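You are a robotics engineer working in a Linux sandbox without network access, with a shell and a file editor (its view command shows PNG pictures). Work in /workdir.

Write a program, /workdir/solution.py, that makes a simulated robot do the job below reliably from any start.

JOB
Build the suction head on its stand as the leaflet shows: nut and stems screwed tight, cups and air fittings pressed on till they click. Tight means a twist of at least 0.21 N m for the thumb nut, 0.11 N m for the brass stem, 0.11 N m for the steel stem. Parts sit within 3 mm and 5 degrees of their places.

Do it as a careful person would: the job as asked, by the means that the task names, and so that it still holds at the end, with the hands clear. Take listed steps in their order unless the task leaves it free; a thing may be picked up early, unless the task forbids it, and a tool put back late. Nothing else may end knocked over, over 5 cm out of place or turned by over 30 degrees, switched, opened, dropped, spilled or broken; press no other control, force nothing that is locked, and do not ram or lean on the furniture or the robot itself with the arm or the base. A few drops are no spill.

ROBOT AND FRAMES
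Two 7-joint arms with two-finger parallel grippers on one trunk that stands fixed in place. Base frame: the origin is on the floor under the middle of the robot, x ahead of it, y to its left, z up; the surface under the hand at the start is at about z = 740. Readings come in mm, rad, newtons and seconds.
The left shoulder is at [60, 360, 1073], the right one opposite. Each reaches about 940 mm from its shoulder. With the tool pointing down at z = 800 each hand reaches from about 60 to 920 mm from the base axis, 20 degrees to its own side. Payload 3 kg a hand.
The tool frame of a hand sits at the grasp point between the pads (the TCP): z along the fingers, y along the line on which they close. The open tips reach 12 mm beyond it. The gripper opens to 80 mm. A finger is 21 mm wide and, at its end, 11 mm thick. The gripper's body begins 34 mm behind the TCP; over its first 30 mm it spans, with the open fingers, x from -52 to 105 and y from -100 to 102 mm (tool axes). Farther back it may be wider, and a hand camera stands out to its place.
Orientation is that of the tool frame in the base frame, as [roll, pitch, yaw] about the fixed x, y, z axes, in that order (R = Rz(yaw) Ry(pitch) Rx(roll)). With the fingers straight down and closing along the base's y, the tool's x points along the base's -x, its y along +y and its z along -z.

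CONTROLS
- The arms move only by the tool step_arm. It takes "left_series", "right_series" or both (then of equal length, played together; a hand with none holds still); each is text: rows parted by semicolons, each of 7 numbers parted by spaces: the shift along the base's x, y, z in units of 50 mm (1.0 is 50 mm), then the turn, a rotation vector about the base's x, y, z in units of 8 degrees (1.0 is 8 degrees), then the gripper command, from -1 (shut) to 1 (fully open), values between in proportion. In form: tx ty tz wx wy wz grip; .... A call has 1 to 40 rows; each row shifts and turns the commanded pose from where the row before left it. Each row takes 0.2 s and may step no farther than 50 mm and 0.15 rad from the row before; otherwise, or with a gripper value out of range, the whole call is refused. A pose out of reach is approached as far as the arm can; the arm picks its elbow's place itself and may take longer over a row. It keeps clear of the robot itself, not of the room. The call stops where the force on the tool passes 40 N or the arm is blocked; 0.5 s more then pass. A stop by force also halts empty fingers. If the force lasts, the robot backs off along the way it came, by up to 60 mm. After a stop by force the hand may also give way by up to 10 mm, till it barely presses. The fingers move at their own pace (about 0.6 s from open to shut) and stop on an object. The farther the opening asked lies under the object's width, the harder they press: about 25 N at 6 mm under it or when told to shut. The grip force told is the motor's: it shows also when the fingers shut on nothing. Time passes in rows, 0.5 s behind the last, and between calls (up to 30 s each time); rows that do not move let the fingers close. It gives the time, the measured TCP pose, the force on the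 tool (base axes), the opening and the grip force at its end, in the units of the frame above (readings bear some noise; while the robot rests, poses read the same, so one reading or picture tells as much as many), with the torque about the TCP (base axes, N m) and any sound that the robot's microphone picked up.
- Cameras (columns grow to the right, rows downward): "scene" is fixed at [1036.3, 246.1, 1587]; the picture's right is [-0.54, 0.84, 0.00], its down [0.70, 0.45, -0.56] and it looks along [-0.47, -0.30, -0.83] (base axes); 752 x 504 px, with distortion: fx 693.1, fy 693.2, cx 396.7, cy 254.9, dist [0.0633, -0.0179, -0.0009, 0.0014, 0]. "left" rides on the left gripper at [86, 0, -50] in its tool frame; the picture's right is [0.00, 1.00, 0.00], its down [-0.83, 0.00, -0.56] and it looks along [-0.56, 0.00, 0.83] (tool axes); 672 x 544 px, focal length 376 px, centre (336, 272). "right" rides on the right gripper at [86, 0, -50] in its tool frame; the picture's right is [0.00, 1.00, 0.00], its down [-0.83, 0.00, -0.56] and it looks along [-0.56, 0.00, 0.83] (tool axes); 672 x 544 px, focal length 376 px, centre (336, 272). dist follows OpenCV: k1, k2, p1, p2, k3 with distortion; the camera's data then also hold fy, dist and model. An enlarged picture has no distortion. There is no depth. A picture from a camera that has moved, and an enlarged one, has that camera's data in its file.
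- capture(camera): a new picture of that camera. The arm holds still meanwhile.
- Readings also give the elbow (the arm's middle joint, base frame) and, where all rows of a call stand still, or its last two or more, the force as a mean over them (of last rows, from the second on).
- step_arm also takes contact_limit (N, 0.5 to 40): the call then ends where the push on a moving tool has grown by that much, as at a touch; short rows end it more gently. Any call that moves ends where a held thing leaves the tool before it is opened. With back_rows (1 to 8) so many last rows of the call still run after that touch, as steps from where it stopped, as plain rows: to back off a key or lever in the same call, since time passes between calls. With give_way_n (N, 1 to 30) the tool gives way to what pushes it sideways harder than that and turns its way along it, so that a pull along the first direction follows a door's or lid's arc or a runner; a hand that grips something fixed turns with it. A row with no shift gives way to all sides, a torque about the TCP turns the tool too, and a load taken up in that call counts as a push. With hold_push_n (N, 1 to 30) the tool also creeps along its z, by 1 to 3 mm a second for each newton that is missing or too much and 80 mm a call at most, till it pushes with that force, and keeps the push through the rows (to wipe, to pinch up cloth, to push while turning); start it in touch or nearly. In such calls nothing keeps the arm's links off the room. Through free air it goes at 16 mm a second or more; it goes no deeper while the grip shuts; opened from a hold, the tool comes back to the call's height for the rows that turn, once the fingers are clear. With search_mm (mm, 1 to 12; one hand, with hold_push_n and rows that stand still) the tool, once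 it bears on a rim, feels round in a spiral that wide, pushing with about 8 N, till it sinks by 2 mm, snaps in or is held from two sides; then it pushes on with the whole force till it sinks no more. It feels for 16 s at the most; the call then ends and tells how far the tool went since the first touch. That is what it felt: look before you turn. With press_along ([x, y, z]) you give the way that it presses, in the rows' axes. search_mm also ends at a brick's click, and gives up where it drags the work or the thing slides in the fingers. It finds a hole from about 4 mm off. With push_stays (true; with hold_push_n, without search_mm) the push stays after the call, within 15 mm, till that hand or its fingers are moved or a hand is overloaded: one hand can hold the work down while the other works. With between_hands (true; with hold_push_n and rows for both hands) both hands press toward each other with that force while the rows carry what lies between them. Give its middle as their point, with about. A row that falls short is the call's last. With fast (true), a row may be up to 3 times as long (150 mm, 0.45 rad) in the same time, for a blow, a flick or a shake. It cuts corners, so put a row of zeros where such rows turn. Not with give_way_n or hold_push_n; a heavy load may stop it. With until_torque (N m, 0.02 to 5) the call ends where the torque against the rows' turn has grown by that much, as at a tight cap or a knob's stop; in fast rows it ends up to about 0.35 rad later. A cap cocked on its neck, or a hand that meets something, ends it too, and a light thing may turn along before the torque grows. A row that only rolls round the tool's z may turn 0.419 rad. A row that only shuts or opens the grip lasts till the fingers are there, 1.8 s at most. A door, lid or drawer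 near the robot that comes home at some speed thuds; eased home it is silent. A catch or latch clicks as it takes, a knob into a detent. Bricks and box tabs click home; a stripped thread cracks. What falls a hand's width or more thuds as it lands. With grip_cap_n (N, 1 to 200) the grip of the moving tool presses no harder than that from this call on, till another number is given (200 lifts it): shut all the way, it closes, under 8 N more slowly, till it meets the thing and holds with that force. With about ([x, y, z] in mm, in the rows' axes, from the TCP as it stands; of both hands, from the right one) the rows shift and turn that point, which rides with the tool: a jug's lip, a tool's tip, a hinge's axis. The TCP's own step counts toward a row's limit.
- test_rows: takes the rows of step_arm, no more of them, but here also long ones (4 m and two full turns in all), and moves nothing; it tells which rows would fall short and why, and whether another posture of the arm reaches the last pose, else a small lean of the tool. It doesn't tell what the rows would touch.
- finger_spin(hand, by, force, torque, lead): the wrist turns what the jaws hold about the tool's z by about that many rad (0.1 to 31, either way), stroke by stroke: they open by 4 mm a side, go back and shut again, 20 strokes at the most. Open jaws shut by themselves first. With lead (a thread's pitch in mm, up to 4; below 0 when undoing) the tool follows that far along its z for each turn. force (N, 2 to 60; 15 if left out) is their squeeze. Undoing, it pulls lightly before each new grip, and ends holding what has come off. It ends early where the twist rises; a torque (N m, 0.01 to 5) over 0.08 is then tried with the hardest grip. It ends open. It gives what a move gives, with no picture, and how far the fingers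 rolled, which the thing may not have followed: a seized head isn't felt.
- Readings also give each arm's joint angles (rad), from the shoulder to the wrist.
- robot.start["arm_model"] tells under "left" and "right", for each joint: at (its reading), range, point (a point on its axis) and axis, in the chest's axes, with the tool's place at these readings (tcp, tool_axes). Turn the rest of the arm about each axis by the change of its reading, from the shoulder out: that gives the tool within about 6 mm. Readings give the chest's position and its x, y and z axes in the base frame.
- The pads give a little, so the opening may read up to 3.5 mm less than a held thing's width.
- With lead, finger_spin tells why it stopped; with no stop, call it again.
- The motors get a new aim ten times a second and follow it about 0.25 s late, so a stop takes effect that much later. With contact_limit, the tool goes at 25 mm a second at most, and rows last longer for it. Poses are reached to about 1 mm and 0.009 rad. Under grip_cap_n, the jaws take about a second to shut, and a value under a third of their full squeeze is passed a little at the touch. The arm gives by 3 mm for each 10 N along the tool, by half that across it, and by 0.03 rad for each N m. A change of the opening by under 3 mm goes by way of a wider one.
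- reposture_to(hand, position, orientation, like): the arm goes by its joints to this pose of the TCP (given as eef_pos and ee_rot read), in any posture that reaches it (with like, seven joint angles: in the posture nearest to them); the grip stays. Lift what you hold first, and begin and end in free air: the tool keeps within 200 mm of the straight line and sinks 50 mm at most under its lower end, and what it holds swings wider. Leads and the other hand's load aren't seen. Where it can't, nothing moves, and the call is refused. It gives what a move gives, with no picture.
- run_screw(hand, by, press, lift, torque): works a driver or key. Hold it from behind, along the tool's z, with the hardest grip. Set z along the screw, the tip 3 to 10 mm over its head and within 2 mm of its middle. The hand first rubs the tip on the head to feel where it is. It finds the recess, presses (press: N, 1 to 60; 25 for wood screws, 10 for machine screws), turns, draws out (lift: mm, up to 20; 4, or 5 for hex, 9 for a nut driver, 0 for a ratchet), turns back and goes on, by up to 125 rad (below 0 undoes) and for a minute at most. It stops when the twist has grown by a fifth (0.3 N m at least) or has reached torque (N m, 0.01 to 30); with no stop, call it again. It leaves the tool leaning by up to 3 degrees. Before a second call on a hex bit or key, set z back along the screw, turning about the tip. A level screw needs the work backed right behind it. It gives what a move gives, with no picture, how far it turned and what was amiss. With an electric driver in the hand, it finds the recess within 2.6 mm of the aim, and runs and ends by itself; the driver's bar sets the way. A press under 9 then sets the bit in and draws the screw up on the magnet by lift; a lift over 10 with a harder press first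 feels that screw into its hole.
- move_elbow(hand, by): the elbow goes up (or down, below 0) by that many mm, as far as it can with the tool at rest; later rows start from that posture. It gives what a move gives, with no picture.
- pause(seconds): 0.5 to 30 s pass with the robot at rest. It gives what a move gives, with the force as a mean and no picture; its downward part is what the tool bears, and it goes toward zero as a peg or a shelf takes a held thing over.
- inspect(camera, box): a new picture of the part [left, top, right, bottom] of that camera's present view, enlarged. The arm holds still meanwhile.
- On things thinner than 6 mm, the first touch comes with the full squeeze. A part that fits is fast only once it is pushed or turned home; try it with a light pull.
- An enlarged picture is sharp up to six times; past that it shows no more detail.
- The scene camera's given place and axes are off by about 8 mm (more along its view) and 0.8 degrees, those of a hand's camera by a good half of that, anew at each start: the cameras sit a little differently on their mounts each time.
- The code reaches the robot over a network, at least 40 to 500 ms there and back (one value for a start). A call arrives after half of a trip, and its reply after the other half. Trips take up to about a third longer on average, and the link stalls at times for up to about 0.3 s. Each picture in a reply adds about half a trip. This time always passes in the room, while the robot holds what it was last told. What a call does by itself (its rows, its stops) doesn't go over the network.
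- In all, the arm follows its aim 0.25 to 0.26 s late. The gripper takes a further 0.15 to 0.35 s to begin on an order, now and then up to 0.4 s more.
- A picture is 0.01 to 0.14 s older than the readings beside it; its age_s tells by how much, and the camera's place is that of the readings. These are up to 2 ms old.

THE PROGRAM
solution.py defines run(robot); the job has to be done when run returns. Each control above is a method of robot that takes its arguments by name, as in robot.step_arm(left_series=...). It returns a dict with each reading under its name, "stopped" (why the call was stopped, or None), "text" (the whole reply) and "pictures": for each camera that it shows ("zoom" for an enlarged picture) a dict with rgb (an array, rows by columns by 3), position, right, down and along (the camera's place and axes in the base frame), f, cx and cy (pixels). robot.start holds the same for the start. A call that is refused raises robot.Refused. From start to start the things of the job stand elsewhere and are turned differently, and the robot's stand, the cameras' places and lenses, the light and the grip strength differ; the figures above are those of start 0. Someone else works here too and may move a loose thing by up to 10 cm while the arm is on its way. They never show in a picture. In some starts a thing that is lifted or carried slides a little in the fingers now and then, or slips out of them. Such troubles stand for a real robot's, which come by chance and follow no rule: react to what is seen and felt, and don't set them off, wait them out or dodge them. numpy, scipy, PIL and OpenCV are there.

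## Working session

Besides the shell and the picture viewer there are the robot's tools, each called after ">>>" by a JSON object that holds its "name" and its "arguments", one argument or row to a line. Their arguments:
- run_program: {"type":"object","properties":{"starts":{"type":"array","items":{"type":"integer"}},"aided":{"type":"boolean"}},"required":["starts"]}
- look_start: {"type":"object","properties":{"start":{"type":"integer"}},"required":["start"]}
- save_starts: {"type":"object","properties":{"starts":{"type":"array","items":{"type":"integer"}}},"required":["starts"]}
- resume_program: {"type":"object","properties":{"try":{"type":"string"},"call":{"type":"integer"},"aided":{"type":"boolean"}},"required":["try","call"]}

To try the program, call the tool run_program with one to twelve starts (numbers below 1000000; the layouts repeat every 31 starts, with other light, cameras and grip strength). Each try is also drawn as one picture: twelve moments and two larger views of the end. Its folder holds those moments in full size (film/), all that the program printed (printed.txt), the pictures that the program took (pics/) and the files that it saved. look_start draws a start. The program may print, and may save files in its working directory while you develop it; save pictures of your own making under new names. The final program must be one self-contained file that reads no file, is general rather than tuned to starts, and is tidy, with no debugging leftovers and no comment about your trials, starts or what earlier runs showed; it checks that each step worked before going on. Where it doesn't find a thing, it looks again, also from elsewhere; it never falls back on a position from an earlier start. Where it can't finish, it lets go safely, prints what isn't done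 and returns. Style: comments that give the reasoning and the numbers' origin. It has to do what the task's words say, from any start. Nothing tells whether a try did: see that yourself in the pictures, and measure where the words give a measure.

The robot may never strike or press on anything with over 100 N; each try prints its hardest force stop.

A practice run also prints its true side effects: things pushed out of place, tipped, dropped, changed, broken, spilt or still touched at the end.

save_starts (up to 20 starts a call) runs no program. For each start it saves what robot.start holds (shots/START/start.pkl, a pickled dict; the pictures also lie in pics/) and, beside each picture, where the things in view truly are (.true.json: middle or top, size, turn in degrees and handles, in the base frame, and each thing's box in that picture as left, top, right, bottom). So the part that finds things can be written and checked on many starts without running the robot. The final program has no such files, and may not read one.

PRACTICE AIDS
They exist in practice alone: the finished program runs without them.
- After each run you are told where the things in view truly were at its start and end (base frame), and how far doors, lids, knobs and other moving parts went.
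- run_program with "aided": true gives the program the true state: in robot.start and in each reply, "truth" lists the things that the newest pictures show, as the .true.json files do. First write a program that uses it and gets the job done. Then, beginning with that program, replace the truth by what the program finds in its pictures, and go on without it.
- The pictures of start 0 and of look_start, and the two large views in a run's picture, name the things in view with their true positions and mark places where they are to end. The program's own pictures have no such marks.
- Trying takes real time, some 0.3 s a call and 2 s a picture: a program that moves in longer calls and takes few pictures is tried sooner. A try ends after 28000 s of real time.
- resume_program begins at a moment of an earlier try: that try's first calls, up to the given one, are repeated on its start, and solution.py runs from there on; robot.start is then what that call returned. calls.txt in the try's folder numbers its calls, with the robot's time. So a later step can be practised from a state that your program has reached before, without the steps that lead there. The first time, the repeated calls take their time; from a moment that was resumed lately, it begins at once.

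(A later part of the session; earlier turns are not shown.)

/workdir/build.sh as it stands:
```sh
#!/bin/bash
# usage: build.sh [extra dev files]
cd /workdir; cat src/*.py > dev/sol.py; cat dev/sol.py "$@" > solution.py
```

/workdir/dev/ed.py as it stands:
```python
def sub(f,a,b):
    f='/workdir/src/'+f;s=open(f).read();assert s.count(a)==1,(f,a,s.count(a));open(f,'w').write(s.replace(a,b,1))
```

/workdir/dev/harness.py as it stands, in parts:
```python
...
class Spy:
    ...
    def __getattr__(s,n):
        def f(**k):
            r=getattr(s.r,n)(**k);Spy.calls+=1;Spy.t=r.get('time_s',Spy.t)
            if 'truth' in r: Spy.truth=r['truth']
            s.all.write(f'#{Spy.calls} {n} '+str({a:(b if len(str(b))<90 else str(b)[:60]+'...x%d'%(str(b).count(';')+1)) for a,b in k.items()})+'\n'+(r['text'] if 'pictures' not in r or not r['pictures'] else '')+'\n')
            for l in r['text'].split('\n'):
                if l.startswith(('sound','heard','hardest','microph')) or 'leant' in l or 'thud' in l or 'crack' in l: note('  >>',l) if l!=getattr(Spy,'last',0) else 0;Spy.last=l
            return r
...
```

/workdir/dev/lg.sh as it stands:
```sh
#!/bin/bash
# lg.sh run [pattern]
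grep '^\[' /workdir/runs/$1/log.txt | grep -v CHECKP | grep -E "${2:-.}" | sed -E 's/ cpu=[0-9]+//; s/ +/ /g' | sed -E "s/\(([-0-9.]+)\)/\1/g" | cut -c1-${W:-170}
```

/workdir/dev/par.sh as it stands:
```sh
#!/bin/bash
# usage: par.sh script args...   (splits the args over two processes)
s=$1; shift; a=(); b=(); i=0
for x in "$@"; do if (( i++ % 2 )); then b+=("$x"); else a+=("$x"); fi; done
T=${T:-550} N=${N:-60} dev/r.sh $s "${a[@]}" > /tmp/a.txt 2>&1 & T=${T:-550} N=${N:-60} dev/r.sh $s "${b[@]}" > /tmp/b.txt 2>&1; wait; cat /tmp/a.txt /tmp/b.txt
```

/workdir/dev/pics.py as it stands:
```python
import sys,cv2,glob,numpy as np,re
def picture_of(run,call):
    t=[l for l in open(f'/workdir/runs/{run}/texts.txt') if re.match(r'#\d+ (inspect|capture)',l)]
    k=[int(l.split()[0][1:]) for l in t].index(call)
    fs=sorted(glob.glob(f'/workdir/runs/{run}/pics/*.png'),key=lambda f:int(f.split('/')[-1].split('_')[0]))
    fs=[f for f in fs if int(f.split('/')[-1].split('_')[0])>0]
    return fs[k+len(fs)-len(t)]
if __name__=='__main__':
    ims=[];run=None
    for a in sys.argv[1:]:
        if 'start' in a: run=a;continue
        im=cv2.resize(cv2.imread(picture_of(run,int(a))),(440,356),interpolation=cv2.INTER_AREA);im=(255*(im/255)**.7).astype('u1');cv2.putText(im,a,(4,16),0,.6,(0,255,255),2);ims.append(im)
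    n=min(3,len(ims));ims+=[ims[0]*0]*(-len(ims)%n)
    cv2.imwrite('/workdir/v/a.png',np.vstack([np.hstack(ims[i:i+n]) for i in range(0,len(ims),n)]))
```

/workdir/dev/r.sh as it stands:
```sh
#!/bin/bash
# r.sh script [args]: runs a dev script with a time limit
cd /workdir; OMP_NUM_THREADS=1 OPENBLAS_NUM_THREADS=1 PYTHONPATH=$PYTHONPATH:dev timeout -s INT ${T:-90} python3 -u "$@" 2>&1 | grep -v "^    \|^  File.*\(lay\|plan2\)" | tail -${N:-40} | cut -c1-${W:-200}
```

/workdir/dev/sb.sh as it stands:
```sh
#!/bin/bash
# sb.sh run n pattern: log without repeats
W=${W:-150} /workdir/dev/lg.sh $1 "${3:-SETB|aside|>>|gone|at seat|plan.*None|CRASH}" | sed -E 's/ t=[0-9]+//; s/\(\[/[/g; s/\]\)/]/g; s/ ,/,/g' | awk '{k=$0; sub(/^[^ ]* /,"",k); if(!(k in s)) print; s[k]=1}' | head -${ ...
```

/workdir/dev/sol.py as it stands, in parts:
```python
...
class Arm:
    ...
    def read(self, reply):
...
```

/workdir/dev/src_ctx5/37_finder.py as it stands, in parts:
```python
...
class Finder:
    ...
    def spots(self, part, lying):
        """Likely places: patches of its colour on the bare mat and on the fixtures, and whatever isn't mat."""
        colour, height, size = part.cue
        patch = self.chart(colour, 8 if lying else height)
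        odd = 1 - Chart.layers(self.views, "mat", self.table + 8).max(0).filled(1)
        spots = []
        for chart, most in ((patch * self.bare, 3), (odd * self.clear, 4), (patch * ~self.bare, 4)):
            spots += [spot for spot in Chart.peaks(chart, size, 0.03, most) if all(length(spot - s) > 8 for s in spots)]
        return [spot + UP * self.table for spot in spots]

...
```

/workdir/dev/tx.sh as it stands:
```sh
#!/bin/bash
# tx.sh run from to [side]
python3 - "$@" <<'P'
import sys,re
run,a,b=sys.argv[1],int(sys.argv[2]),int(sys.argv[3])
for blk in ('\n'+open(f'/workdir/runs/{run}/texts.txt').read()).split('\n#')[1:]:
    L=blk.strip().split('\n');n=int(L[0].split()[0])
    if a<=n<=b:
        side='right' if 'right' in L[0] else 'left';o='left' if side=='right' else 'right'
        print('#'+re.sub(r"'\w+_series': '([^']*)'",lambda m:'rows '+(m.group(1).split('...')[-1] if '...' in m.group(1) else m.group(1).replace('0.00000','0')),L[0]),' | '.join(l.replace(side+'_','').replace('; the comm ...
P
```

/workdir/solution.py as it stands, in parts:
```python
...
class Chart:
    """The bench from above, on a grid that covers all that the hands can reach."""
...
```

View /workdir/v/a.png

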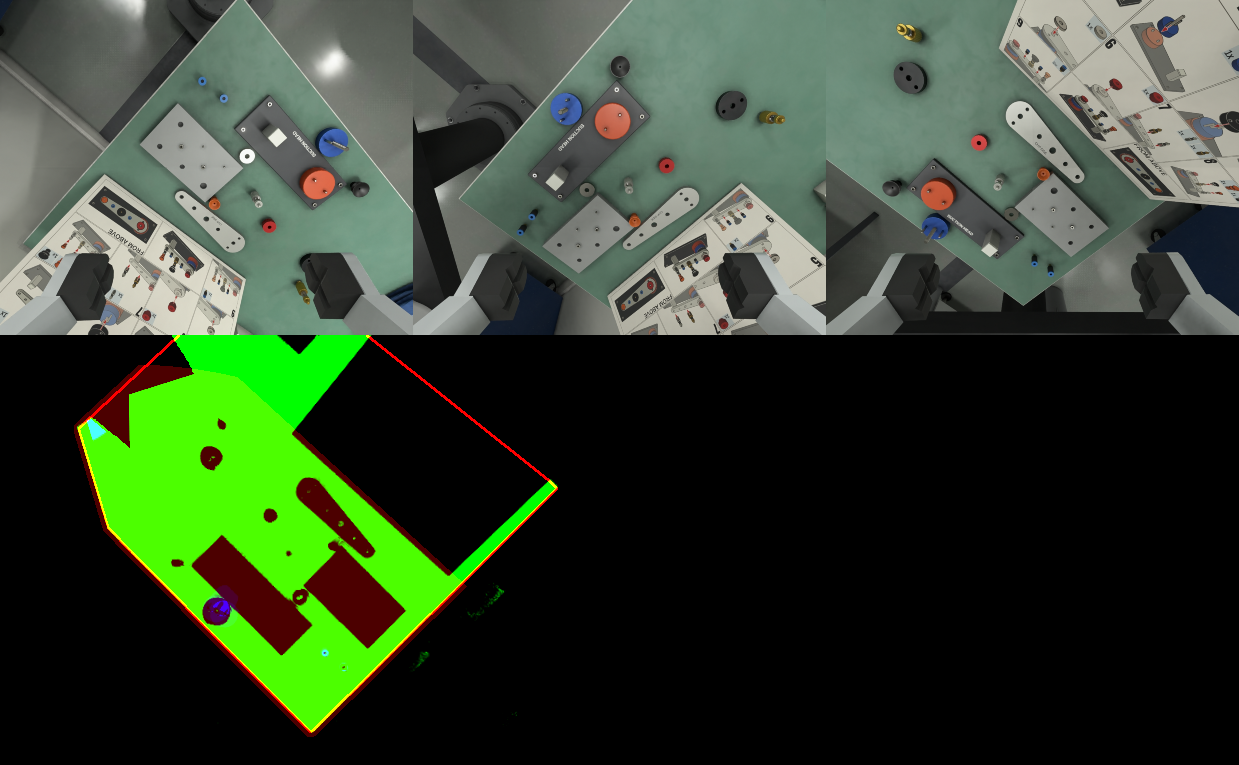

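```bash
cd /workdir && cat > dev/e.py <<'E'
from ed import sub
sub('37_finder.py','''        odd = 1 - Chart''','''        # Other things on the bench have such colours too, but mostly in larger patches.
        patch -= 0.7 * ndimage.grey_opening(patch, round(1.8 * size / Chart.CELL))
        odd = 1 - Chart''')
sub('37_finder.py','(patch * self.bare, 3)','(patch * self.bare, 6)')
E
cd dev && python3 e.py && cd .. && ./build.sh dev/harness.py; for r in runs/024_*; do echo $r $(stat -c %y $r/solution.py | cut -c12-19) $(stat -c %y $r/log.txt | cut -c12-19) $(tail -1 $r/log.txt | cut -c1-30); done; sed -n 30,40p dev/t6.py; T=550 dev/par.sh dev/t6.py runs/024_start{5,6,7,10,12,15,1,3} runs/009_start23 runs/010_start29
```

```text
runs/024_start1 13:44:14 14:09:43 [340 t=958 cpu=97] elbow [ 0.1
runs/024_start10 13:44:34 13:54:10 [130 t=336 cpu=154] SETBACK th
runs/024_start12 13:44:33 14:08:32 [343 t=944 cpu=85] at seat? ou
runs/024_start15 13:44:12 15:01:55 [1083 t=3391 cpu=1070] elbow [
runs/024_start3 13:44:13 14:04:56 [225 t=753 cpu=73] elbow [ 1.1
runs/024_start5 13:44:34 13:53:54 [120 t=324 cpu=155] SETBACK th
runs/024_start6 13:44:35 13:54:46 [168 t=392 cpu=69] >> hardes
runs/024_start7 13:44:14 14:11:36 [366 t=1055 cpu=134] elbow [ 0
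        ts=T['air fitting' if 'fitting' in p.name else p.name]
        err=lambda q:min(length(q.out(p.shape.middle*[1,1,0]+[0,0,p.shape.cloud[:,2].max()/2])-t['centre']) for t in ts)
        false=max([a for a,q in F.found if q and err(q)>15],default=0)
        out+=f' {p.name[:3]+p.name.split()[-1][:2]} {sc:.2f}/{false:.2f}'
        if false>.33: out+=str([q.p.round()+0 for a,q in F.found if a==false][0].tolist())
        if pose:
            p.pose=pose;known.append(p);e=err(pose);t=min(ts,key=lambda t:length(p.middle-t['centre']))
            if e>6 or abs(np.degrees(pose.tilt)-t['tilt'])>8: out+=f'[!e{e:.0f} tilt {np.degrees(pose.tilt):.0f}/{t["tilt"]}]'
        else: out+='[!!]'
    print(out,f'{time.time()-t0:.0f}s',flush=True)
    cv2.imwrite(f'v/f{s}.png',np.hstack([draw(v,known[3:],known[:2],gamma=1) for v in V]))
Traceback (most recent call last):
  File "/workdir/dev/t6.py", line 32, in <module>
AttributeError: 'Finder' object has no attribute 'found'
Traceback (most recent call last):
  File "/workdir/dev/t6.py", line 32, in <module>
AttributeError: 'Finder' object has no attribute 'found'
```

```bash
cd /workdir && python3 - <<'E'
s=open('dev/t6.py').read()
s=s.replace("false=max([a for a,q in F.found if q and err(q)>15],default=0)","false=0").replace("/{false:.2f}","").replace("    cv2.imwrite(f'v/f{s}.png'","    #cv2.imwrite(f'v/f{s}.png'").replace("ts=T['air fitting' if 'fitting' in p.name else p.name]","ts=T.get('air fitting' if 'fitting' in p.name else p.name,[dict(centre=np.zeros(3),tilt=0)])")
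open('dev/t6.py','w').write(s)
s=open('dev/harness.py').read()
s=s.replace("            r=getattr(s.r,n)(**k);Spy.calls+=1","            if Spy.calls>760: raise KeyError('dev limit')\n            r=getattr(s.r,n)(**k);Spy.calls+=1")
open('dev/harness.py','w').write(s)
E
./build.sh dev/harness.py; T=550 dev/par.sh dev/t6.py runs/024_start{5,6,7,10,12,15,1,3} runs/009_start23 runs/010_start29
```

```text
5: tooar 0.62 toofl 0.61 spasp 0.57 thunu 0.66 brast 0.53 oracu 0.69 blacu 0.54 innfi 0.48[!e48 tilt 0/0] outfi 0.44 stest 0.54 waswa 0.66 11s
7: tooar 0.58 toofl 0.61 spasp 0.61 thunu 0.68 brast 0.48 oracu 0.66 blacu 0.60 innfi 0.44 outfi 0.44 stest 0.52 waswa 0.62 10s
12: tooar 0.49 toofl 0.60 spasp 0.60 thunu 0.67 brast 0.49 oracu 0.66 blacu 0.54 innfi 0.45 outfi 0.50 stest 0.56 waswa 0.54 9s
1: tooar 0.63 toofl 0.61 spasp 0.61 thunu 0.67 brast 0.55 oracu 0.69 blacu 0.60 innfi 0.46 outfi 0.46 stest 0.42[!e13 tilt 0/0] waswa 0.65 25s
23: tooar 0.60 toofl 0.65 spasp 0.56 thunu 0.65 brast 0.49 oracu 0.53 blacu 0.56 innfi 0.47 outfi 0.49 stest 0.49 waswa 0.51[!e361 tilt 89/0] 20s
6: tooar 0.60 toofl 0.61 spasp 0.57 thunu 0.65 brast 0.53 oracu 0.67 blacu 0.59 innfi 0.48 outfi 0.49 stest 0.48 waswa 0.57 13s
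10: tooar 0.64 toofl 0.56 spasp 0.51 thunu 0.65 brast 0.44 oracu 0.64 blacu 0.58 innfi 0.49 outfi 0.43 stest 0.48 waswa 0.62 16s
15: tooar 0.63 toofl 0.62 spasp 0.63 thunu 0.67 brast 0.56 oracu 0.69 blacu 0.46 innfi 0.49 outfi 0.46 stest 0.57 waswa 0.62 13s
3: tooar 0.55 toofl 0.63 spasp 0.53 thunu 0.68 brast 0.47 oracu 0.68 blacu 0.58 innfi 0.43 outfi 0.42 stest 0.53 waswa 0.62 17s
29: tooar 0.60 toofl 0.58 spasp 0.53 thunu 0.64 brast 0.48 oracu 0.50 blacu 0.59 innfi 0.48 outfi 0.52 stest 0.54 waswa 0.55 27s
```

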